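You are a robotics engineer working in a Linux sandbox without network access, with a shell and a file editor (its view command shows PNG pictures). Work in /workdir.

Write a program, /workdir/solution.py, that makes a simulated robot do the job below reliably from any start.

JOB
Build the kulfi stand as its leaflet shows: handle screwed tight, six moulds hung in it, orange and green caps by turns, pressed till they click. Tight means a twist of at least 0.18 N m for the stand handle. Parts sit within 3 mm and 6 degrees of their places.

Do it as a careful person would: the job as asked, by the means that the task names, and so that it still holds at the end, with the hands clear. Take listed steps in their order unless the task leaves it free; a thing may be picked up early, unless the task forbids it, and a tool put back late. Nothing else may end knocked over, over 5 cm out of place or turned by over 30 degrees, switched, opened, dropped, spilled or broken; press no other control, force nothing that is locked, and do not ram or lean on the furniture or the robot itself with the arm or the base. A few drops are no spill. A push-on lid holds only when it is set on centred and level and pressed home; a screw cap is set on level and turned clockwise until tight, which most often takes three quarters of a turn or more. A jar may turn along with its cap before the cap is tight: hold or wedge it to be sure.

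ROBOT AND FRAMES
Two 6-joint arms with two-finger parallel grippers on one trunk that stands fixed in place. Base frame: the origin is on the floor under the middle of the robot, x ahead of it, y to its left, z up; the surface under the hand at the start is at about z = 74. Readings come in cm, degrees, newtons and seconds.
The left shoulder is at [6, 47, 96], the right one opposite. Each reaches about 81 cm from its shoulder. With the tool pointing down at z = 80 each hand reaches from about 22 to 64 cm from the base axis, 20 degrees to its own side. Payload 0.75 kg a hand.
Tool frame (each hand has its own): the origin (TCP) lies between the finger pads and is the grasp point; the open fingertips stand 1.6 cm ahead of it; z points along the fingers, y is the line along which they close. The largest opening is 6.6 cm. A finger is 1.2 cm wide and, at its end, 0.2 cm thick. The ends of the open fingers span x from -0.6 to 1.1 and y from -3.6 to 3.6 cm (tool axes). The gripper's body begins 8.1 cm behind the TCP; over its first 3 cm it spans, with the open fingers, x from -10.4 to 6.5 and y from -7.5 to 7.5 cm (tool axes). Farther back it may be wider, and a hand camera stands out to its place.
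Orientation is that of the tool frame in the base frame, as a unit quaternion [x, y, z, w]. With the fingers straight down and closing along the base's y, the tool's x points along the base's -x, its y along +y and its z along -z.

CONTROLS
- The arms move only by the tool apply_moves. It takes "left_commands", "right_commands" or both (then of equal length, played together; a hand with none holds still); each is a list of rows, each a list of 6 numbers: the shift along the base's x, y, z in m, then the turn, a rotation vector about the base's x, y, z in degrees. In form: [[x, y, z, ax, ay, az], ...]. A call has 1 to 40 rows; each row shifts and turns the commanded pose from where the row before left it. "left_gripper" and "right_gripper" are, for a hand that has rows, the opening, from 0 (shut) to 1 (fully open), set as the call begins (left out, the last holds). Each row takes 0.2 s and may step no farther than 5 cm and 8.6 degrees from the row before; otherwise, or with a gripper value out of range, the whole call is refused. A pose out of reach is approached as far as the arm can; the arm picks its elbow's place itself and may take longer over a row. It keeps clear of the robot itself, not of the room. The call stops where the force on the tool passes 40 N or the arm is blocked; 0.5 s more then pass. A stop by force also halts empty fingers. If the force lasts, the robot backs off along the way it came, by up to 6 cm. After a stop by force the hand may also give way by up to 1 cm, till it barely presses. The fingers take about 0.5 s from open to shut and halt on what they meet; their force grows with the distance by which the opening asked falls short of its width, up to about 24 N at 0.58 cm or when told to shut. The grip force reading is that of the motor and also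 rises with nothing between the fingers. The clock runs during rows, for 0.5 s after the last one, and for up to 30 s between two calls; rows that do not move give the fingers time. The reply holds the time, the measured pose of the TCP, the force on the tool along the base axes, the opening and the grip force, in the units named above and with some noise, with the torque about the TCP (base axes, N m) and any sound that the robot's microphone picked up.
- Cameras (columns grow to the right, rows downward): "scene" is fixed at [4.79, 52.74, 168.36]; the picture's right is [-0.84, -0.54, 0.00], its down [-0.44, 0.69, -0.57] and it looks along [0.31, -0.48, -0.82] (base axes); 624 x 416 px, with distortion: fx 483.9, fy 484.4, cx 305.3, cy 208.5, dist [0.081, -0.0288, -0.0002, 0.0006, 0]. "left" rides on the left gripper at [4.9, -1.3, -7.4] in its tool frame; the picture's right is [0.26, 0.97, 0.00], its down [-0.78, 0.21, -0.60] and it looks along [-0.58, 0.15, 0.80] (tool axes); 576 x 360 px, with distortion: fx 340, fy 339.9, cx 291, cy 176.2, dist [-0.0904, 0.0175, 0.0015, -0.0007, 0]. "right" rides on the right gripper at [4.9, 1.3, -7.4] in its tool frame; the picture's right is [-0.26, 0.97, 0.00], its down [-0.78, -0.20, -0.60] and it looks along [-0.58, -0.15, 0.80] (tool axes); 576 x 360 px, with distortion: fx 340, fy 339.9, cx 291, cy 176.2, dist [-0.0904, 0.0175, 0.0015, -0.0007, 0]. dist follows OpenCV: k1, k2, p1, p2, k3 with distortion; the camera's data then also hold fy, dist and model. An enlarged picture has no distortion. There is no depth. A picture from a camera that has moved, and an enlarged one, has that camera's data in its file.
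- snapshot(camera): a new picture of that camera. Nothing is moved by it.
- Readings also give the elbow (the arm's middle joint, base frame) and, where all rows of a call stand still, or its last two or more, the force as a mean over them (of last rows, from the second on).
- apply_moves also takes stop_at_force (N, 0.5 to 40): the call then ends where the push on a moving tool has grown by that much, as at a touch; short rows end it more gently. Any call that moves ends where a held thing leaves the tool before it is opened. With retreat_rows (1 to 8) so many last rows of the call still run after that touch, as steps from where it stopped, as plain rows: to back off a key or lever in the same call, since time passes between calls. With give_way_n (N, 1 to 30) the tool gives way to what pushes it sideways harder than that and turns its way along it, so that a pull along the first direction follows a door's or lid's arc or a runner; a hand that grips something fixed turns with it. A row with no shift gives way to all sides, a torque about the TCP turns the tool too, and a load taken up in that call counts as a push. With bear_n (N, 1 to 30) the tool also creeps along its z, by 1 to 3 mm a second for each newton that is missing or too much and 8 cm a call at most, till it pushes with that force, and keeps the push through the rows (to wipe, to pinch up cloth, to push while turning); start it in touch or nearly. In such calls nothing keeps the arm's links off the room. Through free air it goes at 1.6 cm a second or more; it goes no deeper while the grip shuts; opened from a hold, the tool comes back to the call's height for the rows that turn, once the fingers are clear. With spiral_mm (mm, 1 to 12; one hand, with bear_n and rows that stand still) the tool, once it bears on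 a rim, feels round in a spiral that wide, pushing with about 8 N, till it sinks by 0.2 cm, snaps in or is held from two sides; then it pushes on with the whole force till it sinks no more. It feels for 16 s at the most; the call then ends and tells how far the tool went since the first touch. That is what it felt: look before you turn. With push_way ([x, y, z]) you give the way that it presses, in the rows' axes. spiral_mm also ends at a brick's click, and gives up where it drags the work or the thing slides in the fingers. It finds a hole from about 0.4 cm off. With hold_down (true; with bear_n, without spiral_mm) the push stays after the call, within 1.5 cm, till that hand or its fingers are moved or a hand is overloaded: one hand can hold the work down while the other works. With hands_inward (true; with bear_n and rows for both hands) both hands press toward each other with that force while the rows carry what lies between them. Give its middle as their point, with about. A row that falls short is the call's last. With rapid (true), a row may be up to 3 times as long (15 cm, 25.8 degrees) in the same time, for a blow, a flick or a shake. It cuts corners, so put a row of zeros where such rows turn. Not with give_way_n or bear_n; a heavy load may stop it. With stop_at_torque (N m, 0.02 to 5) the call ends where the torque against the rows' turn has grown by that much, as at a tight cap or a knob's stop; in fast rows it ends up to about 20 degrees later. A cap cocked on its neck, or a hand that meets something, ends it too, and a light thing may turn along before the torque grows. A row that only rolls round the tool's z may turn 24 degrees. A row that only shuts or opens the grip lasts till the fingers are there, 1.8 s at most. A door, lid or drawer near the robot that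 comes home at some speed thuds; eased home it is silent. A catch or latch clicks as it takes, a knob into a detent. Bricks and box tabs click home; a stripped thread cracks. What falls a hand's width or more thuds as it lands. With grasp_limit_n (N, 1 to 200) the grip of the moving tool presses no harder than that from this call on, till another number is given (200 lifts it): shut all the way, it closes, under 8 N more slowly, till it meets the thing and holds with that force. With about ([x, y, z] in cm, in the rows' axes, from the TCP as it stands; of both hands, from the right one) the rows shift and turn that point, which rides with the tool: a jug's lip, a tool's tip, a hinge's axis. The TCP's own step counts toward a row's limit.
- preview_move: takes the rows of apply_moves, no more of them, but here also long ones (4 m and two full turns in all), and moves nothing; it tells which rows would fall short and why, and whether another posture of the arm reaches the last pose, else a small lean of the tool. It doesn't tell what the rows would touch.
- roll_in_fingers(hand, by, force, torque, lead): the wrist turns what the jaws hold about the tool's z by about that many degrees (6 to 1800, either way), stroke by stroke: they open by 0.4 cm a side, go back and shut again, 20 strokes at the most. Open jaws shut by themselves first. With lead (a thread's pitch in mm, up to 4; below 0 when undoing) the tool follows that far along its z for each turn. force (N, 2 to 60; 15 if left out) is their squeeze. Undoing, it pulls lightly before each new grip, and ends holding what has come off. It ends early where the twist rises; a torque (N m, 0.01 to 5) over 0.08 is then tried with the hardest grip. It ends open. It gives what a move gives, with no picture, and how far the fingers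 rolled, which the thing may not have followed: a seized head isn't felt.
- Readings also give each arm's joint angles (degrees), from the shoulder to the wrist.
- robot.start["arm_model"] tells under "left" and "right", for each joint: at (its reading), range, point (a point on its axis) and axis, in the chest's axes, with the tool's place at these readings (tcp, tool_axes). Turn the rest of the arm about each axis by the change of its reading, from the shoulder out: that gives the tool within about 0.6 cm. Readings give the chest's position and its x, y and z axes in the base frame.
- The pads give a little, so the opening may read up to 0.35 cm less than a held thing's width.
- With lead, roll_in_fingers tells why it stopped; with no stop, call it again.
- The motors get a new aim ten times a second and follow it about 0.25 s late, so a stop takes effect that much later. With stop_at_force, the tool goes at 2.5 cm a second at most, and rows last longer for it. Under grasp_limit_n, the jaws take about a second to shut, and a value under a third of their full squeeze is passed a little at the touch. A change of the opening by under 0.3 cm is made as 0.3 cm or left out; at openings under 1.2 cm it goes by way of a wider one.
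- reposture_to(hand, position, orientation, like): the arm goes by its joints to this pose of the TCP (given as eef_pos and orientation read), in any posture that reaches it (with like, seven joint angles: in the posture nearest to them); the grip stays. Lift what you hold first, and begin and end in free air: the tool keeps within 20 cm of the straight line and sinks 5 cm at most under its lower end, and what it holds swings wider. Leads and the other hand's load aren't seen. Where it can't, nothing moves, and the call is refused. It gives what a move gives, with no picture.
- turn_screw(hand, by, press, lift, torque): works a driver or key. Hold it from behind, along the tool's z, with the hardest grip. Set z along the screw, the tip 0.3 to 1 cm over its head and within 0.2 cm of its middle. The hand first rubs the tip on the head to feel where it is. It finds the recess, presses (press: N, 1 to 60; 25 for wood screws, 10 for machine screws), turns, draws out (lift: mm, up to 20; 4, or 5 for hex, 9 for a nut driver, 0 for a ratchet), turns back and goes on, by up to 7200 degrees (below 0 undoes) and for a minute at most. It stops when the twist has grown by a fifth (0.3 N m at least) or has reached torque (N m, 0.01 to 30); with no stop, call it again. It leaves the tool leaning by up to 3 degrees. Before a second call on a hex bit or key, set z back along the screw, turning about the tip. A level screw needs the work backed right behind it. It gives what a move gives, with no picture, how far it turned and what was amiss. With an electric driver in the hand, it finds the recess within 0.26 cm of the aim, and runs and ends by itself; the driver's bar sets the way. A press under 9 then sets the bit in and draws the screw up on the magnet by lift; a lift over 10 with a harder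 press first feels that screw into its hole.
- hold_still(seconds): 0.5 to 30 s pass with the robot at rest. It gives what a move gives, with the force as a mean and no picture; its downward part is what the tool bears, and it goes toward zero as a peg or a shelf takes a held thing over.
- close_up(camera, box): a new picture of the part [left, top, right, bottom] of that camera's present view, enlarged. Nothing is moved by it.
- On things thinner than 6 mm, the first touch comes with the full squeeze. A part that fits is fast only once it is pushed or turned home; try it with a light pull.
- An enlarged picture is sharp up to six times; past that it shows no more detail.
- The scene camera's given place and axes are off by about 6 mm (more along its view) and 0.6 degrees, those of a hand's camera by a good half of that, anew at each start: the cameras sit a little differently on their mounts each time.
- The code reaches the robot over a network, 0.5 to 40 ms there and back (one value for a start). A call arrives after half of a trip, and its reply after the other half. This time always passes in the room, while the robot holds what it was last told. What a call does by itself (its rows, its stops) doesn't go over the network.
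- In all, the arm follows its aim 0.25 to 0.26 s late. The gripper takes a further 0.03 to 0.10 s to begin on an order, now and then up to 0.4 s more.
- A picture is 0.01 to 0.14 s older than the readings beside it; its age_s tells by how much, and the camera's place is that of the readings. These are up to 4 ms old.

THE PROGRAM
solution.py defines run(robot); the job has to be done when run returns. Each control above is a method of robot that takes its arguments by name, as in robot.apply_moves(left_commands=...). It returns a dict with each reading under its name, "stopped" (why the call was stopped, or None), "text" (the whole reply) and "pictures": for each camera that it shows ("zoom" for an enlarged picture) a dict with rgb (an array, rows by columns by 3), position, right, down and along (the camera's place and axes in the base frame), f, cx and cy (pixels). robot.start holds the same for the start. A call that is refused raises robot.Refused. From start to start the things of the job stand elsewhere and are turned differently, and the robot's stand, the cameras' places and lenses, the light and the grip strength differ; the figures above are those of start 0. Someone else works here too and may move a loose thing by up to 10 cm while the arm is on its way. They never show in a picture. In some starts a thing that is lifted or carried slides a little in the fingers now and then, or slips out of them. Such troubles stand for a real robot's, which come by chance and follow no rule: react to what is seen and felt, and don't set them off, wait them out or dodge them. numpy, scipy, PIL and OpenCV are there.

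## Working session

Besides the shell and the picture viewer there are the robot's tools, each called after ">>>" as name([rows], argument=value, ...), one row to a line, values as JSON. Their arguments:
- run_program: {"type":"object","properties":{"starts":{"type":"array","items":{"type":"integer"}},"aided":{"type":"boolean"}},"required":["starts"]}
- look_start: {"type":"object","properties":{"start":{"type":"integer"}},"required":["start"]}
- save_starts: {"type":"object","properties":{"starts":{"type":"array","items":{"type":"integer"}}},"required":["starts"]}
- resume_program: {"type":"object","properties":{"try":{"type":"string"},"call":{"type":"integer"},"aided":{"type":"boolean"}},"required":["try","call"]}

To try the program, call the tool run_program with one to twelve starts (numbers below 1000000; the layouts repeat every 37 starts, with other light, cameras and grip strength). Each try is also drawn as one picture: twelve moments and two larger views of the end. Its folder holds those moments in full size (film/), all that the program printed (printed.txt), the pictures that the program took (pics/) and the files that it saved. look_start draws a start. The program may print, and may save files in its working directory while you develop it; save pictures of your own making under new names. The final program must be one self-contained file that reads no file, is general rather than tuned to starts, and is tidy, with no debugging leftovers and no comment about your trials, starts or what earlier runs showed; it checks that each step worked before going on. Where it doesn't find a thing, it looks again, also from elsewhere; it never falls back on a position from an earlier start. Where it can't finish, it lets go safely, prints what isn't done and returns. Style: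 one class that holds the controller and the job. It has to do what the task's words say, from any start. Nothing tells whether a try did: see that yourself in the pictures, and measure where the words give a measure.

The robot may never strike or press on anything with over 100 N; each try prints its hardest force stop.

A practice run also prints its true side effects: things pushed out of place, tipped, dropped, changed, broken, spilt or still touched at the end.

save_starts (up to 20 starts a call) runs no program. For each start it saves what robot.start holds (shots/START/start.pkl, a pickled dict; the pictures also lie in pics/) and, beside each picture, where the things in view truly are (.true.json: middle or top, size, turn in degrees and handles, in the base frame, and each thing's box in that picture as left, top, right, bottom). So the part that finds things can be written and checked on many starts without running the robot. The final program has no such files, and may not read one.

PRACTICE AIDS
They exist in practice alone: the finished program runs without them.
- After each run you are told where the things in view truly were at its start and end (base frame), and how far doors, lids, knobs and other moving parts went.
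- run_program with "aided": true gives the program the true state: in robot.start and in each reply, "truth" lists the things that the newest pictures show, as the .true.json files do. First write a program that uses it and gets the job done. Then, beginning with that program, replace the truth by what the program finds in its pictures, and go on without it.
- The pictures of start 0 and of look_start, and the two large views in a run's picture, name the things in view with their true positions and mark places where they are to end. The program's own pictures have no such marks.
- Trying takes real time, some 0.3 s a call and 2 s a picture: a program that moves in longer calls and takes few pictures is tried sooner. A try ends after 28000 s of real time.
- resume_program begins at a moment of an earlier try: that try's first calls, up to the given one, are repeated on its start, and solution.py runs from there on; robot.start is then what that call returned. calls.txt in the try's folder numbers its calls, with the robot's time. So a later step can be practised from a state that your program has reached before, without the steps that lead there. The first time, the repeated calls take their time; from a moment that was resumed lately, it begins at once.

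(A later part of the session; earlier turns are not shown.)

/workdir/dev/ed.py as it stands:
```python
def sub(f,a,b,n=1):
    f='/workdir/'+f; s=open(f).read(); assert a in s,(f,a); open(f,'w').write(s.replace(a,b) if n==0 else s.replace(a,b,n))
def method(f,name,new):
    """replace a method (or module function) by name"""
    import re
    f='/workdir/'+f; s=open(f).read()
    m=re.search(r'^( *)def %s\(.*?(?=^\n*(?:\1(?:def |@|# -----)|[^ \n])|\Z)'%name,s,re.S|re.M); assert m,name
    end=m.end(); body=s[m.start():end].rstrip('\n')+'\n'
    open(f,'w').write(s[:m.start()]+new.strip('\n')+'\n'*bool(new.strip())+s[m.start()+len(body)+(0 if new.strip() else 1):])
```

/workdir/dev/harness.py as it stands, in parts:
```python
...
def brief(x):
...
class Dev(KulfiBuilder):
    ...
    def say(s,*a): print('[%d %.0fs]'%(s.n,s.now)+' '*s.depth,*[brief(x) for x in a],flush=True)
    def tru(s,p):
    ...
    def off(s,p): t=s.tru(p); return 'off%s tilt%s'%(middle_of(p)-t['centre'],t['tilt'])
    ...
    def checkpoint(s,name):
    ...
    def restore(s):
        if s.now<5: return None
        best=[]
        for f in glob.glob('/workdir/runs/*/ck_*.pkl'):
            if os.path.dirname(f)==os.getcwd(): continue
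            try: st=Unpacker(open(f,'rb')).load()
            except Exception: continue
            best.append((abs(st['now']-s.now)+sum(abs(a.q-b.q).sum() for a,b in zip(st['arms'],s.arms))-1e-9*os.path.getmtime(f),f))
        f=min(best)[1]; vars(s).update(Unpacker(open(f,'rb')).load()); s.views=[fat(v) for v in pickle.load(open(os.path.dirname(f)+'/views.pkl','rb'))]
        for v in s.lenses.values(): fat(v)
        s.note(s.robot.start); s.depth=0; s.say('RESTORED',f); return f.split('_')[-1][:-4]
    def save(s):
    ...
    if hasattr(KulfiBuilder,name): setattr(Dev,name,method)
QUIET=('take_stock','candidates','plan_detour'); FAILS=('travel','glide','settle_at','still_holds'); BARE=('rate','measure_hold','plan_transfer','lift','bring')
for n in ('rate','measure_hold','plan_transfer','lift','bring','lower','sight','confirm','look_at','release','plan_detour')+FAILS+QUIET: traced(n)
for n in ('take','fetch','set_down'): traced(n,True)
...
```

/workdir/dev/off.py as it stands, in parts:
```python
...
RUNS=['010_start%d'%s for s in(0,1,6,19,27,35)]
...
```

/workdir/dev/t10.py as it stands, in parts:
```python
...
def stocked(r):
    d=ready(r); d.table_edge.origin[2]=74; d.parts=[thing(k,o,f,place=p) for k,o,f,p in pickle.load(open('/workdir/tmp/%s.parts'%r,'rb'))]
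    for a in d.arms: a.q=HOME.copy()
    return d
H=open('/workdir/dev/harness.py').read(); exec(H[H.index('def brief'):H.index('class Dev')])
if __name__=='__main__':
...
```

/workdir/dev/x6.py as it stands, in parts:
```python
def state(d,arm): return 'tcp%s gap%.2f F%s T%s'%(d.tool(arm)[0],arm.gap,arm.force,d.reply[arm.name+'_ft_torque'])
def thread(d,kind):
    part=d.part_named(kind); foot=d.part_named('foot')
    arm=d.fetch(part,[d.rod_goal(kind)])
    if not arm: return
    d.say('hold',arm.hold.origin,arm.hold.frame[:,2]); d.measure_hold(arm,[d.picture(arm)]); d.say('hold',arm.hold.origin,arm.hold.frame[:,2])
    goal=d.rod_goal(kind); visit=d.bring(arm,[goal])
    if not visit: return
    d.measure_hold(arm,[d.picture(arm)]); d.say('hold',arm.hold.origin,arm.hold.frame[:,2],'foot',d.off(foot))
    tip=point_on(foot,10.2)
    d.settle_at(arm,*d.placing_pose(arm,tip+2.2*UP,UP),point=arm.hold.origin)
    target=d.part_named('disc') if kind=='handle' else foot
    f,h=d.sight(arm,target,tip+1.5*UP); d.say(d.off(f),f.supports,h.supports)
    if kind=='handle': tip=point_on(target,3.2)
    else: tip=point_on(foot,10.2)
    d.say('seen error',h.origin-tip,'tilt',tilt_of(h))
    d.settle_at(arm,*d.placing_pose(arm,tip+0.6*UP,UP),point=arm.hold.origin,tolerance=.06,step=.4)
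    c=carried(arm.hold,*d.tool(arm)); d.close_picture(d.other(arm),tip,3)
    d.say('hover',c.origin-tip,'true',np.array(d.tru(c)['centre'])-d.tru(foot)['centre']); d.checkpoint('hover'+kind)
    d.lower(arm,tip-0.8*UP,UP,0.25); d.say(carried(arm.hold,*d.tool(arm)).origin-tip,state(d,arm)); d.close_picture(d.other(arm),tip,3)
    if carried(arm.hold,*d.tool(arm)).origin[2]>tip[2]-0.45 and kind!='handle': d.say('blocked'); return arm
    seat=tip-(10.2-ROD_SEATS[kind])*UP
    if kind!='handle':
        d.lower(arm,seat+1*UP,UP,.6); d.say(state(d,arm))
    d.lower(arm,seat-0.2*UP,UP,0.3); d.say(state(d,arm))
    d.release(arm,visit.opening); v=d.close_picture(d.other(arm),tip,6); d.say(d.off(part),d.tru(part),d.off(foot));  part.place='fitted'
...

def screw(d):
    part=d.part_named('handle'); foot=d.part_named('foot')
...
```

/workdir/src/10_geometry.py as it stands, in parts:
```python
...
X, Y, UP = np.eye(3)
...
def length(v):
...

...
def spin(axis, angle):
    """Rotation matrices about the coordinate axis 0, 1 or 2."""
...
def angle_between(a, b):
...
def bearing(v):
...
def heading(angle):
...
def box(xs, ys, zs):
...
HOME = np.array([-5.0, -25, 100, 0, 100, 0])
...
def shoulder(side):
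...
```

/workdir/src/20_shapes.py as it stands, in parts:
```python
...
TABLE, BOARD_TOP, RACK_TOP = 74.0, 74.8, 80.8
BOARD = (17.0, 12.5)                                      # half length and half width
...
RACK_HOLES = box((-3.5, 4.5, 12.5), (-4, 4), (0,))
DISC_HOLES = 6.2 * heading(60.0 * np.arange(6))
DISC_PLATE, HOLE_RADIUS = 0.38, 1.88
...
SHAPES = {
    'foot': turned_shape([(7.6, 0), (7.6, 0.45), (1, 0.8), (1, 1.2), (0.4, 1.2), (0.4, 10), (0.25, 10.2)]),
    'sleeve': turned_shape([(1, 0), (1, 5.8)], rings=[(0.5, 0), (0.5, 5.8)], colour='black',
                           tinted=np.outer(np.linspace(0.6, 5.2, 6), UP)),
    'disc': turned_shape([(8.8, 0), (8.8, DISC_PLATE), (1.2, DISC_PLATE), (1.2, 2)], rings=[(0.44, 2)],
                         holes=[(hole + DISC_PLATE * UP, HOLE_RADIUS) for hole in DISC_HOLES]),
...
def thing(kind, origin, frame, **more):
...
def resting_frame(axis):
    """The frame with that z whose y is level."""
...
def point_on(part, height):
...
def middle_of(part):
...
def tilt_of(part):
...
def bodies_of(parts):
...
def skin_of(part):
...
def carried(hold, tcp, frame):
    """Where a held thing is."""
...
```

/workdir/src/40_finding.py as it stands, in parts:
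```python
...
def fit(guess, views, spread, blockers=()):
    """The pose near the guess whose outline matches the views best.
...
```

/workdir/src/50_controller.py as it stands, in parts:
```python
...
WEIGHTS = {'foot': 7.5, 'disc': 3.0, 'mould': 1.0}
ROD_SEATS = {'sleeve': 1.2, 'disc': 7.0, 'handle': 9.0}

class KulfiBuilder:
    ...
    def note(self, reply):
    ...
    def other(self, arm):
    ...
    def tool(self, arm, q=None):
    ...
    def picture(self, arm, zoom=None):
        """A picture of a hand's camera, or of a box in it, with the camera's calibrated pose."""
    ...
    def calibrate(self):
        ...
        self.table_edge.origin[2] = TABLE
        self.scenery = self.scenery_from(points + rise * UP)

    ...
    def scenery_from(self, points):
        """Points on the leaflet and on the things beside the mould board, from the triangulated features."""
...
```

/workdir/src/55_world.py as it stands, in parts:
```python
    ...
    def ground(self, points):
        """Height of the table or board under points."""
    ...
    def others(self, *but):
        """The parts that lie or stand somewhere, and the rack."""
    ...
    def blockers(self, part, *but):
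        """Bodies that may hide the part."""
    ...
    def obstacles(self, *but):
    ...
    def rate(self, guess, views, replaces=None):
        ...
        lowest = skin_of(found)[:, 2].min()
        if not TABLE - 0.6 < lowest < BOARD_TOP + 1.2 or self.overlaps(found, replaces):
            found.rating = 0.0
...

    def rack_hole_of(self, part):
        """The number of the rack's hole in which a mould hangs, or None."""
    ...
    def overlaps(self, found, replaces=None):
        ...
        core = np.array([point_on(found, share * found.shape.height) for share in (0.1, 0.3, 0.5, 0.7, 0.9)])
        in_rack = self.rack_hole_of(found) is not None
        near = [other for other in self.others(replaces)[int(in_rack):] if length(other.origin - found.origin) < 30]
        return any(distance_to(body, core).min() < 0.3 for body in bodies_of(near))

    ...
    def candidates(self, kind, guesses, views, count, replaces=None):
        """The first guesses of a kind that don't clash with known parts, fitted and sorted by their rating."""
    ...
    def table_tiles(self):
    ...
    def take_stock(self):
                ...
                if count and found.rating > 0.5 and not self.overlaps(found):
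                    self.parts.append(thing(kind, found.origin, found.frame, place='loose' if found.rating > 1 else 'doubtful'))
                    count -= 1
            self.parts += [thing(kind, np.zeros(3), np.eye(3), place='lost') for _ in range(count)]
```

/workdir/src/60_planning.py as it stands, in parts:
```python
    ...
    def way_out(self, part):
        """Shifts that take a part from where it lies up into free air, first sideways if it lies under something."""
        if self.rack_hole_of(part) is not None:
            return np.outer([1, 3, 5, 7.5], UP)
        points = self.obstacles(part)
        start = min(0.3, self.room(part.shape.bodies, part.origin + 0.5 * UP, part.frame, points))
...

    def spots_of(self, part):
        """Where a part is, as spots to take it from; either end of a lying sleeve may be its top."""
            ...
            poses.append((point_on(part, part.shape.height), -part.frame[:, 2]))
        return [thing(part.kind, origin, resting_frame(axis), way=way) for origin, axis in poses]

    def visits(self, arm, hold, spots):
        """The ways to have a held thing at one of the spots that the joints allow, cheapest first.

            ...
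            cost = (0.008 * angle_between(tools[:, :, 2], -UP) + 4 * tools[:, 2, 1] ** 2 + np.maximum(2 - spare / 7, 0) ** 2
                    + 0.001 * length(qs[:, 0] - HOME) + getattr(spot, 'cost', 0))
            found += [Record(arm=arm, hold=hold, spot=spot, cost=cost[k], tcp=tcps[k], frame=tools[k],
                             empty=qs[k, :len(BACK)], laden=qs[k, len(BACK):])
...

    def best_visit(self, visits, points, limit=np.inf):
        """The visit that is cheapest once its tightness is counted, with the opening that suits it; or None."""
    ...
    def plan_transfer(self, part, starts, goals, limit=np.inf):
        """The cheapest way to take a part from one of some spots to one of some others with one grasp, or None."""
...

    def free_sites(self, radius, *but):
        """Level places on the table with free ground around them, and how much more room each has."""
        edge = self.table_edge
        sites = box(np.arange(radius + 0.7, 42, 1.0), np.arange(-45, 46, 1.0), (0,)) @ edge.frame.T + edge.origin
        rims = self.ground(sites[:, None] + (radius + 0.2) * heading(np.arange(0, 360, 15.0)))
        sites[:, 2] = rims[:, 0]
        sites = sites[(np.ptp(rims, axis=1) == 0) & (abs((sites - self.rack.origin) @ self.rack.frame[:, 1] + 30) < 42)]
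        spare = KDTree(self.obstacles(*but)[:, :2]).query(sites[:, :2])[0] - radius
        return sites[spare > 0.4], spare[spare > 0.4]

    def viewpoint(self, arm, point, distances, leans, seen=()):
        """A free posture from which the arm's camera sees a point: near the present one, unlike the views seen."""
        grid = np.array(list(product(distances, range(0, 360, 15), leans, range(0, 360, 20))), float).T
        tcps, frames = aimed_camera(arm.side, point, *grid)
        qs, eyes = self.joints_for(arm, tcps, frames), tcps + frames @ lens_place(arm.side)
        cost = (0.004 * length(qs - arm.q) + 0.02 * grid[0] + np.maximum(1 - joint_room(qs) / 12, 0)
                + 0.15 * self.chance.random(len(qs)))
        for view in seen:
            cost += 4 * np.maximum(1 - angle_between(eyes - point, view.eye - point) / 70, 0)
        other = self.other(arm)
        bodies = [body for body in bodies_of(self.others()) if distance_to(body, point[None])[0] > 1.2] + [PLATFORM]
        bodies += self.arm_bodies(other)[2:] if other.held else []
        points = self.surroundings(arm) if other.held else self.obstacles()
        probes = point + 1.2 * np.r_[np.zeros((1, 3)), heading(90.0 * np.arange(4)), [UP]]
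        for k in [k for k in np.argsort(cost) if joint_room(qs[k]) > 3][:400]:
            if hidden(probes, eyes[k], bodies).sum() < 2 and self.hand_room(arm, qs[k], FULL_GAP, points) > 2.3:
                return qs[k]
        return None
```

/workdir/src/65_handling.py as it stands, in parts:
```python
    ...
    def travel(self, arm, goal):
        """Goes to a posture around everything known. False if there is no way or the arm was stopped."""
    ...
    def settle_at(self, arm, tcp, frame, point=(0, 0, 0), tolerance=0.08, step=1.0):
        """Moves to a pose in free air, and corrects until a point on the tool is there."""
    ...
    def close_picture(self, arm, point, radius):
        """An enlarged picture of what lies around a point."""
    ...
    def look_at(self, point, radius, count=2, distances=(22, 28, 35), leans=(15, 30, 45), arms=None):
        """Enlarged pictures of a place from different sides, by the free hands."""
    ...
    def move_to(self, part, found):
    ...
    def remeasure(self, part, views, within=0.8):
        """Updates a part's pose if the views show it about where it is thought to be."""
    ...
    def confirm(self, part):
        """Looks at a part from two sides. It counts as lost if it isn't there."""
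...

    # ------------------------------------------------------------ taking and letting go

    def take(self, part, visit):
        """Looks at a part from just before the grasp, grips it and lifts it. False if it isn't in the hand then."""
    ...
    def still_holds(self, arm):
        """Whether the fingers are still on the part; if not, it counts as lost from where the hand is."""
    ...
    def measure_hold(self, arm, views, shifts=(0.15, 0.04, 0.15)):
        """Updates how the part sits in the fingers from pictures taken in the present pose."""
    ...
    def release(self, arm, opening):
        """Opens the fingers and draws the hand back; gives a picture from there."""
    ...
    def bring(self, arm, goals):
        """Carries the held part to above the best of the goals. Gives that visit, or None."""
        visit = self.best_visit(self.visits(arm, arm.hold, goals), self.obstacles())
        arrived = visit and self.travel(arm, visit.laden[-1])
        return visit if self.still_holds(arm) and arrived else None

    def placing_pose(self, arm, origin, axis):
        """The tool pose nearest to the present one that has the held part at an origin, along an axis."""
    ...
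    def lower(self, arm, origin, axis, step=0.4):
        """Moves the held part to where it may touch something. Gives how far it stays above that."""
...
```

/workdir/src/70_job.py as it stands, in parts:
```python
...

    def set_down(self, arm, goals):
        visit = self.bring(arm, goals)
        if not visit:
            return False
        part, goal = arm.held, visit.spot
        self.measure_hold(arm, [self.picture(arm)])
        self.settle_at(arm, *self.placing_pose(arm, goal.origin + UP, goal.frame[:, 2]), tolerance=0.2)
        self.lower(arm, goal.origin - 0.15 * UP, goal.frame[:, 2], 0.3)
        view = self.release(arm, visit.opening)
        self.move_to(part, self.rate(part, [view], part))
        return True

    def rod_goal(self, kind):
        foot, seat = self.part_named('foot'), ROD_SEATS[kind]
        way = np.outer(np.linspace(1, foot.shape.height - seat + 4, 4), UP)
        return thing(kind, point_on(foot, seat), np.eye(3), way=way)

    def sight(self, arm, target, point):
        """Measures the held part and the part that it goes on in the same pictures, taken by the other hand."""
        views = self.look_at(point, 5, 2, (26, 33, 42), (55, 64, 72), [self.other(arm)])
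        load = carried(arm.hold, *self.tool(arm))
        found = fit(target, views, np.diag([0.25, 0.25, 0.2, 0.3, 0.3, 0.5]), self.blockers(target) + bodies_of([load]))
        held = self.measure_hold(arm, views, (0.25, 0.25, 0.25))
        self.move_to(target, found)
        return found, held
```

View /workdir/tmp/a.png

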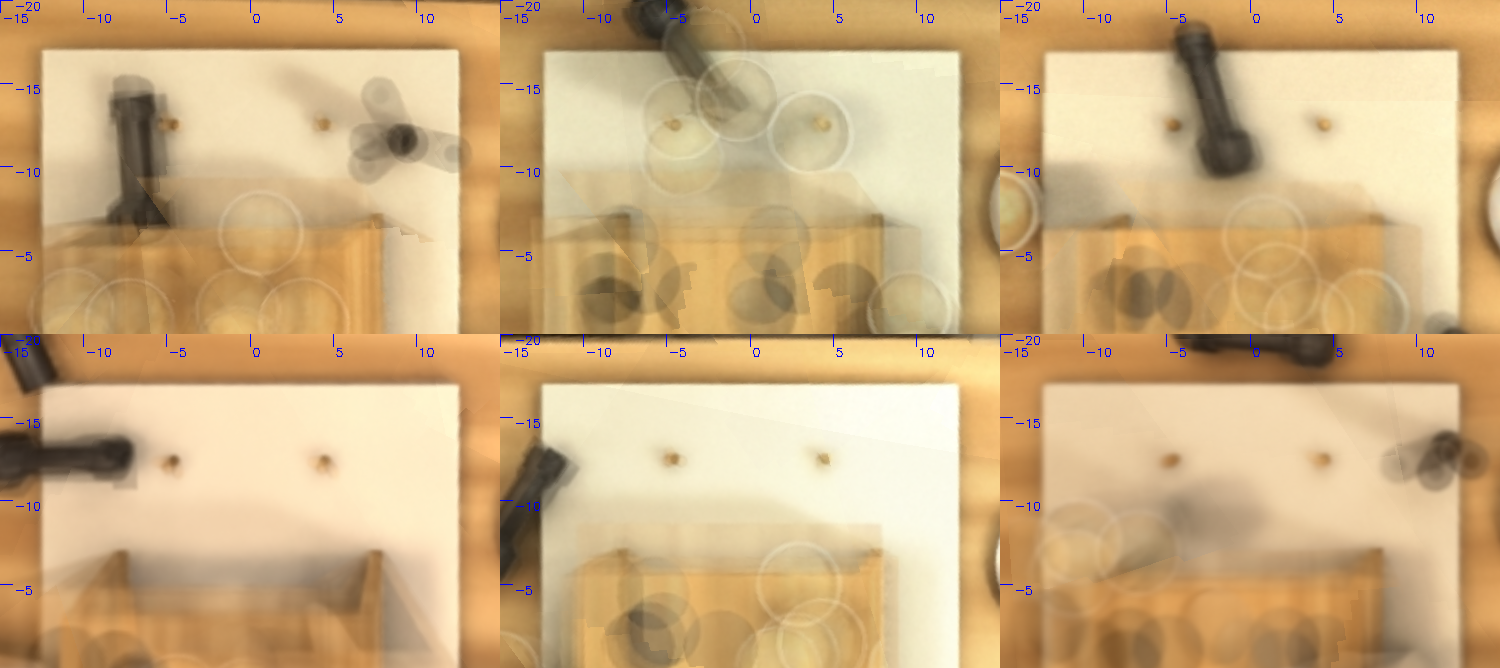

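```bash
cd /workdir
python3 - <<'E'
import sys; sys.path.insert(0,'dev')
from ed import *
sub('src/20_shapes.py',"DISC_HOLES =","PEGS = box((-12.5,), (-4.5, 4.5), (0.5, 1.0, 1.5))[:, None] + 0.35 * heading(90.0 * np.arange(4))\nDISC_HOLES =")
sub('src/50_controller.py',"self.scenery = self.scenery_from(points + rise * UP)","self.scenery = np.r_[self.scenery_from(points + rise * UP), PEGS.reshape(-1, 3) @ self.rack.frame.T + self.rack.origin]")
sub('src/50_controller.py',"ROD_SEATS =","LYING_TILTS = {'sleeve': 90, 'handle': 86.5, 'mould': 79}\nHANG = 5.3    # how far a mould's tip hangs below the top of its hole\nDETOUR_COST = 3.0\nPECKS = np.r_[[np.zeros(3)], 0.24 * heading(np.array([0, 120, 240, 60, 180, 300.0]))]\nROD_SEATS =")
method('src/60_planning.py','free_sites','''
    def free_sites(self, radius, *but):
        """Level places on the table with free ground around them, and how much more room each has."""
        edge = self.table_edge
        sites = box(np.arange(radius + 0.7, 42, 1.0), np.arange(-45, 46, 1.0), (0,)) @ edge.frame.T + edge.origin
        rims = self.ground(sites[:, None] + (radius + 0.2) * heading(np.arange(0, 360, 15.0)))
        sites[:, 2] = rims[:, 0]
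        sites = sites[(np.ptp(rims, axis=1) == 0) & ((sites - self.rack.origin) @ self.rack.frame[:, 1] < BOARD[1])
                      & ((sites - self.cap_board.origin) @ self.cap_board.frame[:, 1] > -BOARD[1])]
        spare = KDTree(self.obstacles(*but)[:, :2]).query(sites[:, :2])[0] - radius
        return sites[spare > 0.4], spare[spare > 0.4]

    def parking_spots(self, part):
        """Spots where a part may be put down, to be taken anew with another grasp or by the other hand."""
        lying = part.kind in LYING_TILTS
        radius = part.shape.height / 2 + 1 if lying else part.shape.profile[:, 0].max() + 0.3
        frames = spin(2, np.arange(0, 360, 45.0)) @ spin(1, LYING_TILTS[part.kind]) if lying else [np.eye(3)]
        sites, spare = self.free_sites(radius, part)
        reach = np.sort([length((sites - shoulder(arm.side))[:, :2]) for arm in self.arms], 0)
        cost = (0.1 * np.maximum(3 - spare, 0) ** 2 + 0.1 * np.maximum(reach[0] - 50, 0) + 0.02 * reach[1]
                + 0.2 * np.maximum(self.table_edge.origin[0] + radius + 6 - sites[:, 0], 0))
        spots = self.hole_spots(self.free_holes(part)) if part.kind == 'mould' else []
        for _ in range(min(len(sites), 5 if lying else 14)):
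            site = sites[cost.argmin()]
            for frame in frames:
                offset = part.shape.height / 2 * frame[:, 2] * [1, 1, 0] + (part.shape.skin @ frame[2]).min() * UP
                spots.append(thing(part.kind, site - offset, frame, way=np.outer([1, 4], UP), cost=cost.min()))
            cost = cost + 5 * (length(sites - site) < (9 if lying else 5))
        return spots

    def plan_move(self, parts, goals):
        """The cheapest transfer of one of the parts to a goal, or else to a spot from which it gets there; or None."""
        best, limit = None, np.inf
        starts = [self.spots_of(part) for part in parts]
        for part, spots in zip(parts, starts):
            plan = self.plan_transfer(part, spots, goals, limit)
            if plan:
                best, limit = Record(part=part, direct=True, **vars(plan)), plan.cost
        for part, spots in zip(parts, starts):
            if limit < DETOUR_COST + 2 or (best and not best.direct):
                break
            stops = [spot for spot in self.parking_spots(part) if length(middle_of(spot) - middle_of(part)) > 2
                     or angle_between(spot.frame[:, 2], part.frame[:, 2]) > 30]
            for spot in stops:
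                onward = self.plan_transfer(part, [spot], goals, min(limit - DETOUR_COST, 9))
                spot.cost = onward.cost + DETOUR_COST if onward else np.inf
            plan = self.plan_transfer(part, spots, [spot for spot in stops if spot.cost < limit], limit)
            if plan:
                best = Record(part=part, direct=False, **vars(plan))
        return best
''')
sub('src/60_planning.py','''        if self.rack_hole_of(part) is not None:
            return np.outer([1, 3, 5, 7.5], UP)
''','''        if self.hangs(part):
            return np.outer([1, 3, 5, 7.5], UP)
''')
sub('src/60_planning.py',"return [thing(part.kind, origin, resting_frame(axis), way=way) for origin, axis in poses]","return [thing(part.kind, origin, resting_frame(axis), way=way, misses=part.misses) for origin, axis in poses]")
sub('src/60_planning.py',"+ 0.001 * length(qs[:, 0] - HOME) + getattr(spot, 'cost', 0))","+ 0.001 * length(qs[:, 0] - HOME) + getattr(spot, 'cost', 0)\n                    + getattr(spot, 'misses', 0) * self.chance.exponential(1.5, len(qs)))")
method('src/55_world.py','rack_hole_of','''
    def holes(self):
        """The middles of the holes in which moulds may hang: those of the rack, then those of the fitted disc."""
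        discs = [part for part in self.parts if part.kind == 'disc' and part.place == 'fitted']
        return np.concatenate([np.array([middle for middle, _ in each.shape.holes]) @ each.frame.T + each.origin
                               for each in [self.rack, *discs]])

    def hangs(self, part):
        return part.kind == 'mould' and tilt_of(part) < 20 and length(self.holes() - point_on(part, HANG)).min() < 1.2

    def free_holes(self, *but):
        moulds = [point_on(part, HANG) for part in self.others(*but) if part.kind == 'mould']
        return [hole for hole in self.holes() if all(length(hole - mould) > 3 for mould in moulds)]

    def hole_spots(self, holes):
        return [thing('mould', hole - HANG * UP, np.eye(3), way=np.outer([1, 3, 5, 7.5], UP)) for hole in holes]
''')
sub('src/55_world.py','''        in_rack = self.rack_hole_of(found) is not None
        near = [other for other in self.others(replaces)[int(in_rack):] if length(other.origin - found.origin) < 30]
''','''        near = [other for other in self.others(replaces) if length(other.origin - found.origin) < 30
                and not (other.shape.holes and self.hangs(found))]
''')
sub('src/55_world.py',"if not TABLE - 0.6 < lowest < BOARD_TOP + 1.2 or","if not (TABLE - 0.6 < lowest < BOARD_TOP + 1.2 or self.hangs(found)) or")
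sub('src/55_world.py',"place='loose' if found.rating > 1 else 'doubtful'))","misses=0,\n                                            place='loose' if found.rating > 1 else 'doubtful'))")
sub('src/55_world.py',"place='lost') for","misses=0, place='lost') for")
sub('src/65_handling.py','''    # ------------------------------------------------------------ taking and letting go
''','''    def search_for(self, part, views, centres):
        """Takes the best match in the views for a lost part, and checks it from close by."""
        guesses = self.guesses([part.kind], views, centres)
        for found in self.candidates(part.kind, guesses, views, 15 * len(centres), part)[:3]:
            if part.place == 'lost' and found.rating > 0.6:
                self.move_to(part, found)
                part.place = 'doubtful'
                self.confirm(part)
        return part.place != 'lost'

    def locate(self, part):
        """Makes sure of where a part is: looks at it, then around it, then all over the table."""
        if part.place == 'doubtful':
            self.confirm(part)
        if part.place == 'lost' and part.origin.any():
            centre = middle_of(part) * [1, 1, 0] + BOARD_TOP * UP
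            views = self.look_at(centre, 30, 4, (36, 42), (10, 25, 40))
            self.search_for(part, views, centre + box((-7, 7), (-7, 7), (0,)))
        for tile in sorted(self.table_tiles()[::2], key=lambda tile: length(tile - part.origin * [1, 1, 0])):
            if part.place == 'lost':
                views = self.look_at(tile + BOARD_TOP * UP, 30, 3, (36, 42), (10, 25, 40))
                self.search_for(part, views, tile + box((-8, 8), (-8, 8), (0,)))
        return part.place != 'lost'

    # ------------------------------------------------------------ taking and letting go
''')
open('src/70_job.py','w').write('''
    def set_down(self, arm, goals):
        """Puts the held part down at one of the goals."""
        visit = self.bring(arm, goals)
        if not visit:
            return False
        part, goal = arm.held, visit.spot
        self.settle_at(arm, *self.placing_pose(arm, goal.origin + UP, goal.frame[:, 2]), tolerance=0.2)
        self.lower(arm, goal.origin - 0.15 * UP, goal.frame[:, 2], 0.3)
        if not self.still_holds(arm):
            return False
        if not self.remeasure(part, [self.release(arm, visit.opening)]):
            part.place = 'doubtful'
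        return True

    def fetch(self, parts, goals):
        """Gets one of the parts into a hand, held so that it can be put at one of the goals. Gives that arm, or None."""
        for _ in range(8):
            plan = self.plan_move([part for part in parts if self.locate(part)], goals)
            if plan is None:
                return None
            arm = plan.take.arm
            if not self.take(plan.part, plan.take):
                plan.part.misses += 1
            elif plan.direct:
                return arm
            elif not self.set_down(arm, [plan.put.spot]) and arm.held:
                return arm
        return None

    # ------------------------------------------------------------ the job

    def part_named(self, kind):
        return next(part for part in self.parts if part.kind == kind)

    def site_goals(self):
        """Places for the foot, the better the nearer both shoulders are."""
        foot = self.part_named('foot')
        sites, spare = self.free_sites(7.8, foot)
        reach = np.sort([length((sites - shoulder(arm.side))[:, :2]) for arm in self.arms], 0)
        cost = 0.1 * reach[1] + 0.5 * np.maximum(reach[0] - 54, 0) + 0.25 * np.maximum(3 - spare, 0) ** 2
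        return [thing('foot', sites[k], np.eye(3), way=np.outer([1, 4], UP), cost=cost[k] - cost.min())
                for k in np.argsort(cost)[:1]]

    def rod_tip(self):
        foot = self.part_named('foot')
        return point_on(foot, foot.shape.height)

    def rod_goal(self, kind):
        """A part's seat on the rod; its way there starts high enough for the rod to show beneath it."""
        seat = point_on(self.part_named('foot'), ROD_SEATS[kind])
        hover = self.rod_tip()[2] - seat[2] + 2.2 + 0.6 * SHAPES[kind].profile[:, 0].max()
        return thing(kind, seat, np.eye(3), way=np.outer(np.linspace(1, hover, 4), UP))

    def measure_stand(self, views, shift=0.25):
        """Moves all that is fitted to where the views show the stand. False if they don't show it."""
        disc = self.part_named('disc')
        key, height = (disc, 1.0) if disc.place == 'fitted' else (self.part_named('foot'), 9.0)
        loads = [carried(arm.hold, *self.tool(arm)) for arm in self.arms if arm.held]
        found = fit(key, views, np.diag([shift, shift, 0.2, 0.3, 0.3, 6 * shift]), self.blockers(key) + bodies_of(loads))
        if found.support < 0.45:
            return False
        before, after = point_on(key, height), point_on(found, height)
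        rotation = spin(2, bearing(found.frame[:, 0]) - bearing(key.frame[:, 0]))
        for part in self.parts:
            if part.place == 'fitted':
                part.origin, part.frame = after + rotation @ (part.origin - before), rotation @ part.frame
        return True

    def fit_at(self, part, origin, yaw=0.0):
        part.origin, part.frame, part.place = origin, spin(2, yaw), 'fitted'

    def sight(self, arm, point):
        """Measures the held part and the stand below it in the same pictures, taken by the other hand."""
        load = carried(arm.hold, *self.tool(arm))
        views = self.look_at((point + load.origin) / 2, length(point - load.origin) / 2 + 4.5, 2, (26, 33, 42),
                             (55, 64, 72), [self.other(arm)]) or [self.picture(arm)]
        self.measure_stand(views)
        self.measure_hold(arm, views, (0.25, 0.25, 0.25))
        return views

    def find_rod(self, arm):
        """Lowers the held part onto the rod's tip, trying again a little to the sides till the rod enters it."""
        self.sight(arm, self.rod_tip())
        for shift in PECKS:
            tip = self.rod_tip() + shift
            self.settle_at(arm, *self.placing_pose(arm, tip + 0.5 * UP, UP), arm.hold.origin, 0.06, 0.7)
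            if self.lower(arm, tip - 1.2 * UP, UP, 0.3) < 0.6:
                return True
        return False
''')
sub('src/65_handling.py','''        visit = self.best_visit(self.visits(arm, arm.hold, goals), self.obstacles())
        arrived = visit and self.travel(arm, visit.laden[-1])
        return visit if self.still_holds(arm) and arrived else None
''','''        self.measure_hold(arm, [self.picture(arm)])
        for _ in range(3):
            hold = arm.hold
            visit = self.best_visit(self.visits(arm, hold, goals), self.obstacles())
            arrived = visit and self.travel(arm, visit.laden[-1])
            if not self.still_holds(arm) or not visit:
                return None
            self.measure_hold(arm, [self.picture(arm)])
            if arrived and length(skin_of(arm.hold) - skin_of(hold)).max() < 1.2:
                return visit
        return None
''')
sub('dev/harness.py',"QUIET=('take_stock','candidates','plan_detour')","QUIET=('take_stock','candidates','plan_move')")
sub('dev/harness.py',"BARE=('rate',","BARE=('plan_move','measure_stand','sight','rate',")
sub('dev/harness.py',"'release','plan_detour')","'release','measure_stand','find_rod','search_for')")
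sub('dev/harness.py',"s.note(s.robot.start); s.depth=0;","[setattr(p,'misses',getattr(p,'misses',0)) for p in s.parts]; s.note(s.robot.start); s.depth=0;")
sub('dev/t10.py',"place=p)","place=p,misses=0)")
s=open('dev/x6.py').read()
s=s[:s.index('def thread')]+'''def thread(d,kind):
    part=d.part_named(kind); foot=d.part_named('foot')
    arm=next((a for a in d.arms if a.held),None) or d.fetch([part],[d.rod_goal(kind)])
    if not arm: return
    goal=d.rod_goal(kind); visit=d.bring(arm,[goal])
    if not visit: return
    d.checkpoint('hover'+kind)
    if kind=='handle':
        d.sight(arm,d.rod_tip()); tip=d.rod_tip()
        d.settle_at(arm,*d.placing_pose(arm,tip+0.5*UP,UP),arm.hold.origin,.06,.7)
        for z in (-.3,-.8,-1.3,-1.7):
            d.lower(arm,tip+z*UP,UP,.3); d.close_picture(d.other(arm),tip,3); d.say(state(d,arm),d.tru(carried(arm.hold,*d.tool(arm))),d.tru(foot))
    else:
        if not d.find_rod(arm): return arm
        c=carried(arm.hold,*d.tool(arm)).origin; seat=np.r_[c[:2],d.rod_goal(kind).origin[2]]
        d.lower(arm,seat-0.2*UP,UP,0.4); d.say(state(d,arm))
    d.release(arm,visit.opening); v=d.close_picture(d.other(arm),d.rod_tip(),6); d.say(d.off(part),d.tru(part),d.off(foot))
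    d.fit_at(part,d.rod_goal(kind).origin,bearing(part.frame[:,0]))
    return arm
'''+s[s.index('def screw'):]
open('dev/x6.py','w').write(s)
E
cat > dev/t15.py <<'E'
from t10 import *
for r in RUNS if len(sys.argv)<2 else sys.argv[1:]:
    d=stocked(r); foot=d.part_named('foot'); G=d.site_goals()
    print(r,G[0].origin,[float(length((G[0].origin-shoulder(s))[:2]).round()) for s in(-1,1)])
    def move(parts,goals):
        for i in range(3):
            t0=time.time(); p=d.plan_move([p for p in parts if p.place!='lost'],goals)
            print('  ',p and brief(p.part),p and p.direct,brief(p),p and brief(p.put.spot),'%.1fs'%(time.time()-t0))
            if not p: return
            d.move_to(p.part,p.put.spot)
            if p.direct: p.part.place='fitted'; return p.part
    move([foot],G)
    for k in ('sleeve','disc','handle'): move([d.part_named(k)],[d.rod_goal(k)])
    H=sorted(d.holes()[6:],key=lambda h:-length(h-shoulder(-1)))
    for h in H: move([p for p in d.parts if p.kind=='mould' and p.place!='fitted'],d.hole_spots([h]))
    for k,h in enumerate(d.holes()[6:]):
        kind=('orange cap','green cap')[k%2]
        move([p for p in d.parts if p.kind==kind and p.place!='fitted'],[thing(kind,h+2.4*UP,np.eye(3),way=np.outer([1,3.5],UP))])
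E
python3 dev/build.py dev/x6.py; cd dev; timeout 550 python3 t15.py 010_start1 010_start35 010_start27 2>&1 | tail -70 | cut -c1-220
```

```text
010_start1 [28.24  0.04 74.  ] [52.0, 52.0]
   foot[34.5  -8.23 79.55] t0.5 True plan(0.20 visit(right lean-0 tilt0 az-123 c0.10 o2.4) -> visit(right lean-0 tilt0 az-105 c0.11 o2.4)) foot[28.24  0.04 79.1 ] t0.0 0.1s
   sleeve[55.71  7.81 77.01] t0.6 True plan(1.02 visit(left lean-20 tilt21 az142 c0.51 o3.6) -> visit(left lean-20 tilt20 az105 c0.27 o3.6)) sleeve[28.24  0.04 78.1 ] t0.0 0.1s
   disc[ 50.87 -34.64  76.08] t1.0 True plan(0.20 visit(right lean-0 tilt1 az-158 c0.09 o4.0) -> visit(right lean-0 tilt0 az-105 c0.11 o4.0)) disc[28.24  0.04 82.  ] t0.0 0.0s
   None None None None 2.5s
   mould[41.4  33.12 79.15] t0.4 True plan(0.48 visit(left lean-10 tilt10 az155 c0.17 o5.8) -> visit(left lean-10 tilt10 az120 c0.19 o5.8)) mould[31.34 -5.33 80.38] t0.0 0.3s
   mould[53.05 25.42 79.62] t0.3 True plan(0.21 visit(left lean-0 tilt0 az164 c0.09 o5.8) -> visit(left lean-0 tilt0 az135 c0.12 o5.8)) mould[25.14 -5.33 80.38] t0.0 0.3s
   mould[45.08 25.32 79.55] t1.3 True plan(0.20 visit(left lean-0 tilt1 az144 c0.09 o5.8) -> visit(left lean-0 tilt0 az105 c0.11 o5.8)) mould[34.44  0.04 80.38] t0.0 0.2s
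   mould[28.37 22.87 79.27] t0.3 True plan(0.20 visit(left lean-0 tilt0 az142 c0.09 o5.8) -> visit(left lean-0 tilt0 az150 c0.11 o5.8)) mould[22.04  0.04 80.38] t0.0 0.2s
   mould[45.16 17.3  79.54] t1.5 True plan(0.19 visit(left lean-0 tilt2 az142 c0.10 o5.8) -> visit(left lean-0 tilt0 az120 c0.10 o5.8)) mould[31.34  5.41 80.38] t0.0 0.1s
   mould[53.13 17.41 79.68] t0.5 True plan(0.22 visit(left lean-0 tilt0 az153 c0.10 o5.8) -> visit(left lean-0 tilt0 az45 c0.12 o5.8)) mould[25.14  5.41 80.38] t0.0 0.1s
   orange cap[ 37.33 -35.09  75.93] t0.7 True plan(1.02 visit(right lean-0 tilt1 az-152 c0.09 o6.4) -> visit(right lean-0 tilt0 az-105 c0.92 o6.4)) orange cap[34.44  0.04 84.58] t0.0 1.2s
   green cap[ 31.41 -21.3   75.6 ] t11.2 True plan(1.25 visit(right lean-10 tilt1 az-91 c0.11 o6.4) -> visit(right lean-10 tilt10 az-75 c1.01 o6.4)) green cap[31.34  5.41 84.58] t0.0 0.9s
   orange cap[ 24.78 -25.34  75.67] t10.0 True plan(1.31 visit(right lean-10 tilt0 az4 c0.17 o6.4) -> visit(right lean-10 tilt10 az180 c1.02 o6.4)) orange cap[25.14  5.41 84.58] t0.0 0.7s
   green cap[ 37.57 -42.9   75.9 ] t0.5 True plan(1.01 visit(right lean-0 tilt0 az-163 c0.09 o6.4) -> visit(right lean-0 tilt0 az-105 c0.92 o6.4)) green cap[22.04  0.04 84.58] t0.0 0.6s
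   orange cap[ 25.54 -35.26  75.73] t11.6 True plan(1.47 visit(right lean20 tilt8 az-178 c0.16 o6.4) -> visit(right lean20 tilt20 az180 c1.06 o6.4)) orange cap[25.14 -5.33 84.58] t0.0 0.4s
   green cap[ 26.92 -45.96  75.77] t12.0 True plan(1.50 visit(right lean20 tilt8 az-156 c0.16 o6.4) -> visit(right lean20 tilt20 az-0 c1.10 o6.4)) green cap[31.34 -5.33 84.58] t0.0 0.2s
010_start35 [38.31 -4.79 74.  ] [61.0, 53.0]
   foot[ 55.7  -13.24  79.22] t0.6 True plan(0.49 visit(right lean-10 tilt10 az-142 c0.19 o2.4) -> visit(right lean-10 tilt10 az-120 c0.18 o2.4)) foot[38.31 -4.79 79.1 ] t0.0 0.0s
   sleeve[38.49 27.8  77.7 ] t0.9 True plan(0.81 visit(left lean20 tilt19 az144 c0.23 o3.6) -> visit(left lean20 tilt20 az-90 c0.34 o3.6)) sleeve[38.31 -4.79 78.1 ] t0.0 0.1s
   disc[ 62.94 -42.88  75.87] t1.5 True plan(0.49 visit(right lean-10 tilt12 az178 c0.19 o4.0) -> visit(right lean-10 tilt10 az-120 c0.18 o4.0)) disc[38.31 -4.79 82.  ] t0.0 0.0s
   None None None None 2.3s
   mould[64.02 18.94 79.67] t0.3 True plan(1.39 visit(left lean-40 tilt40 az-178 c0.45 o5.8) -> visit(left lean-40 tilt40 az105 c0.45 o5.8)) mould[ 41.41 -10.16  80.38] t0.0 0.3s
   mould[41.82 10.82 79.14] t0.9 True plan(1.07 visit(left lean-30 tilt29 az109 c0.35 o5.8) -> visit(left lean-30 tilt30 az120 c0.36 o5.8)) mould[44.51 -4.79 80.38] t0.0 0.2s
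   mould[56.01 19.23 79.7 ] t0.8 True plan(1.08 visit(left lean-30 tilt31 az160 c0.35 o5.8) -> visit(left lean-30 tilt30 az120 c0.36 o5.8)) mould[ 35.21 -10.16  80.38] t0.0 0.2s
   mould[51.49 25.55 79.27] t0.6 True plan(0.48 visit(left lean-10 tilt11 az133 c0.17 o5.8) -> visit(left lean-10 tilt10 az120 c0.19 o5.8)) mould[41.41  0.58 80.38] t0.0 0.1s
   mould[65.42  3.95 79.3 ] t0.3 True plan(4.22 visit(left lean-50 tilt50 az139 c2.86 o5.8) -> visit(left lean-50 tilt50 az75 c0.56 o5.8)) mould[32.11 -4.79 80.38] t0.0 0.1s
   None None None None 10.7s
   orange cap[ 45.22 -39.33  75.62] t3.6 True plan(1.10 visit(right lean-0 tilt4 az-154 c0.13 o6.4) -> visit(right lean-0 tilt0 az-0 c0.97 o6.4)) orange cap[44.51 -4.79 84.58] t0.0 1.1s
   green cap[ 33.46 -51.35  75.35] t6.9 True plan(1.29 visit(right lean10 tilt3 az-170 c0.12 o6.4) -> visit(right lean10 tilt10 az105 c1.06 o6.4)) green cap[41.41  0.58 84.58] t0.0 1.4s
   orange cap[ 33.84 -41.42  75.52] t15.3 True plan(0.73 visit(right lean20 tilt7 az167 c0.16 o6.4) -> visit(right lean20 tilt20 az15 c0.33 o6.4)) orange cap[35.21  0.58 84.58] t0.0 0.4s
   green cap[ 42.63 -50.8   75.68] t3.9 True plan(1.04 visit(right lean-0 tilt4 az125 c0.13 o6.4) -> visit(right lean-0 tilt0 az-105 c0.91 o6.4)) green cap[32.11 -4.79 84.58] t0.0 1.5s
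   orange cap[ 39.83 -29.75  75.52] t2.8 True plan(1.93 visit(right lean-0 tilt3 az56 c0.98 o6.4) -> visit(right lean-0 tilt0 az150 c0.94 o6.4)) orange cap[ 35.21 -10.16  84.58] t0.0 0.7s
   green cap[ 52.18 -29.41  75.54] t1.8 True plan(1.47 visit(right lean-0 tilt2 az-169 c0.56 o6.4) -> visit(right lean-0 tilt0 az-150 c0.92 o6.4)) green cap[ 41.41 -10.16  84.58] t0.0 0.8s
010_start27 [38.04  6.26 74.  ] [52.0, 62.0]
   foot[58.33  9.49 79.37] t0.1 True plan(1.06 visit(left lean-20 tilt20 az145 c0.56 o2.4) -> visit(left lean-20 tilt20 az120 c0.26 o2.4)) foot[38.04  6.26 79.1 ] t0.0 0.0s
   sleeve[68.95 49.6  77.2 ] t0.6 True plan(0.85 visit(left lean-20 tilt21 az-180 c0.34 o3.6) -> visit(left lean-20 tilt20 az120 c0.27 o3.6)) sleeve[38.04  6.26 78.1 ] t0.0 0.1s
   disc[ 58.06 -20.21  75.87] t0.2 True plan(0.78 visit(right lean-20 tilt20 az-150 c0.27 o4.0) -> visit(right lean-20 tilt20 az-120 c0.28 o4.0)) disc[38.04  6.26 82.  ] t0.0 0.0s
   handle[40.09 21.79 76.08] t92.4 True plan(3.08 visit(left lean-90 tilt2 az146 c1.09 o4.1) -> visit(left lean-90 tilt90 az-105 c0.91 o4.6)) handle[38.04  6.26 87.2 ] t0.0 0.1s
   mould[45.87 39.46 80.  ] t0.8 True plan(0.45 visit(left lean-0 tilt1 az168 c0.08 o5.8) -> visit(left lean-0 tilt0 az-90 c0.37 o5.8)) mould[41.14  0.89 80.38] t0.0 0.3s
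   mould[53.94 39.49 79.92] t0.9 True plan(0.21 visit(left lean-0 tilt1 az176 c0.08 o5.8) -> visit(left lean-0 tilt0 az-150 c0.13 o5.8)) mould[44.24  6.26 80.38] t0.0 0.4s
   mould[50.18 24.56 79.47] t0.3 True plan(0.23 visit(left lean-0 tilt0 az149 c0.08 o5.8) -> visit(left lean-0 tilt0 az-150 c0.14 o5.8)) mould[34.94  0.89 80.38] t0.0 0.3s
   mould[53.94 31.45 79.9 ] t0.7 True plan(0.19 visit(left lean-0 tilt1 az167 c0.09 o5.8) -> visit(left lean-0 tilt0 az90 c0.11 o5.8)) mould[41.14 11.63 80.38] t0.0 0.1s
   mould[62.4  25.15 79.45] t0.6 True plan(0.60 visit(left lean-10 tilt9 az163 c0.30 o5.8) -> visit(left lean-10 tilt10 az135 c0.18 o5.8)) mould[31.84  6.26 80.38] t0.0 0.1s
   None None None None 10.8s
   orange cap[37.14 -7.1  75.6 ] t15.6 True plan(2.45 visit(right lean-50 tilt35 az-74 c0.45 o6.4) -> visit(right lean-50 tilt50 az-90 c1.40 o6.4)) orange cap[44.24  6.26 84.58] t0.0 0.8s
   None None None None 15.4s
   orange cap[ 32.03 -16.13  75.18] t11.1 True plan(1.79 visit(right lean-40 tilt29 az-3 c0.42 o6.4) -> visit(right lean-40 tilt40 az-165 c0.89 o6.4)) orange cap[34.94 11.63 84.58] t0.0 0.4s
   green cap[ 34.61 -30.43  75.43] t1.1 True plan(1.87 visit(right lean30 tilt29 az-153 c0.31 o6.4) -> visit(right lean30 tilt30 az-0 c1.20 o6.4)) green cap[31.84  6.26 84.58] t0.0 1.0s
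   orange cap[ 44.54 -20.14  75.49] t1.9 True plan(2.50 visit(right lean-0 tilt2 az-148 c1.54 o6.4) -> visit(right lean-0 tilt0 az-90 c0.96 o6.4)) orange cap[34.94  0.89 84.58] t0.0 0.5s
   green cap[50.58 -6.94 75.58] t14.9 True plan(1.91 visit(right lean-30 tilt19 az-114 c0.33 o6.4) -> visit(right lean-30 tilt30 az-60 c1.22 o6.4)) green cap[41.14  0.89 84.58] t0.0 0.6s
```

>>> resume_program(try="016_start1", call=183, aided=true)

```text
start 1: the program ran to its end; ended at 254 s after 54 calls; force stops 0; side effects: none; picture: runs/018_start1/film.png
truly, at the start (base frame, cm): kulfi stand foot middle [34.2, -8.6, 79.1], turned 2.0 degrees; black sleeve middle [55.6, 7.4, 76.9], turned -61.0 degrees; holed disc middle [50.5, -35.1, 75.8], turned -88.0 degrees; kulfi mould middle [41.4, 32.8, 79.1], turned 159.0 degrees; kulfi mould middle [45.0, 25.0, 79.5], turned 90.0 degrees; kulfi mould middle [53.0, 25.0, 79.5], turned 90.0 degrees; kulfi mould middle [28.3, 22.6, 79.1], turned 53.0 degrees; kulfi mould middle [45.0, 17.0, 79.5], turned 90.0 degrees; kulfi mould middle [53.0, 17.0, 79.5], turned 90.0 degrees; stand handle middle [24.0, 17.6, 75.7], turned 129.0 degrees; orange cap middle [24.5, -25.7, 75.3], turned -92.0 degrees; green cap middle [26.6, -46.3, 75.5], turned 120.0 degrees; orange cap middle [25.3, -35.6, 75.4], turned 98.0 degrees; green cap middle [31.2, -21.7, 75.3], turned 5.0 degrees; orange cap middle [37.0, -35.4, 75.6], turned 92.0 degrees; green cap middle [37.2, -43.2, 75.6], turned 92.0 degrees
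truly, at the end (base frame, cm): kulfi stand foot middle [28.0, -0.1, 79.1], turned 22.0 degrees; black sleeve middle [28.1, -0.1, 78.1], turned -125.0 degrees; holed disc middle [28.0, -0.1, 82.0], turned -44.0 degrees; kulfi mould middle [41.4, 32.8, 79.1], turned 159.0 degrees; kulfi mould middle [45.0, 25.0, 79.5], turned 90.0 degrees; kulfi mould middle [53.0, 25.0, 79.5], turned 90.0 degrees; kulfi mould middle [28.3, 22.6, 79.1], turned 53.0 degrees; kulfi mould middle [45.0, 17.0, 79.5], turned 90.0 degrees; kulfi mould middle [53.0, 17.0, 79.5], turned 90.0 degrees; stand handle middle [24.0, 17.6, 75.7], turned 129.0 degrees; orange cap middle [24.5, -25.7, 75.3], turned -92.0 degrees; green cap middle [26.6, -46.3, 75.5], turned 120.0 degrees; orange cap middle [25.3, -35.6, 75.4], turned 98.0 degrees; green cap middle [31.2, -21.7, 75.3], turned 5.0 degrees; orange cap middle [37.0, -35.4, 75.6], turned 92.0 degrees; green cap middle [37.2, -43.2, 75.6], turned 92.0 degrees
```

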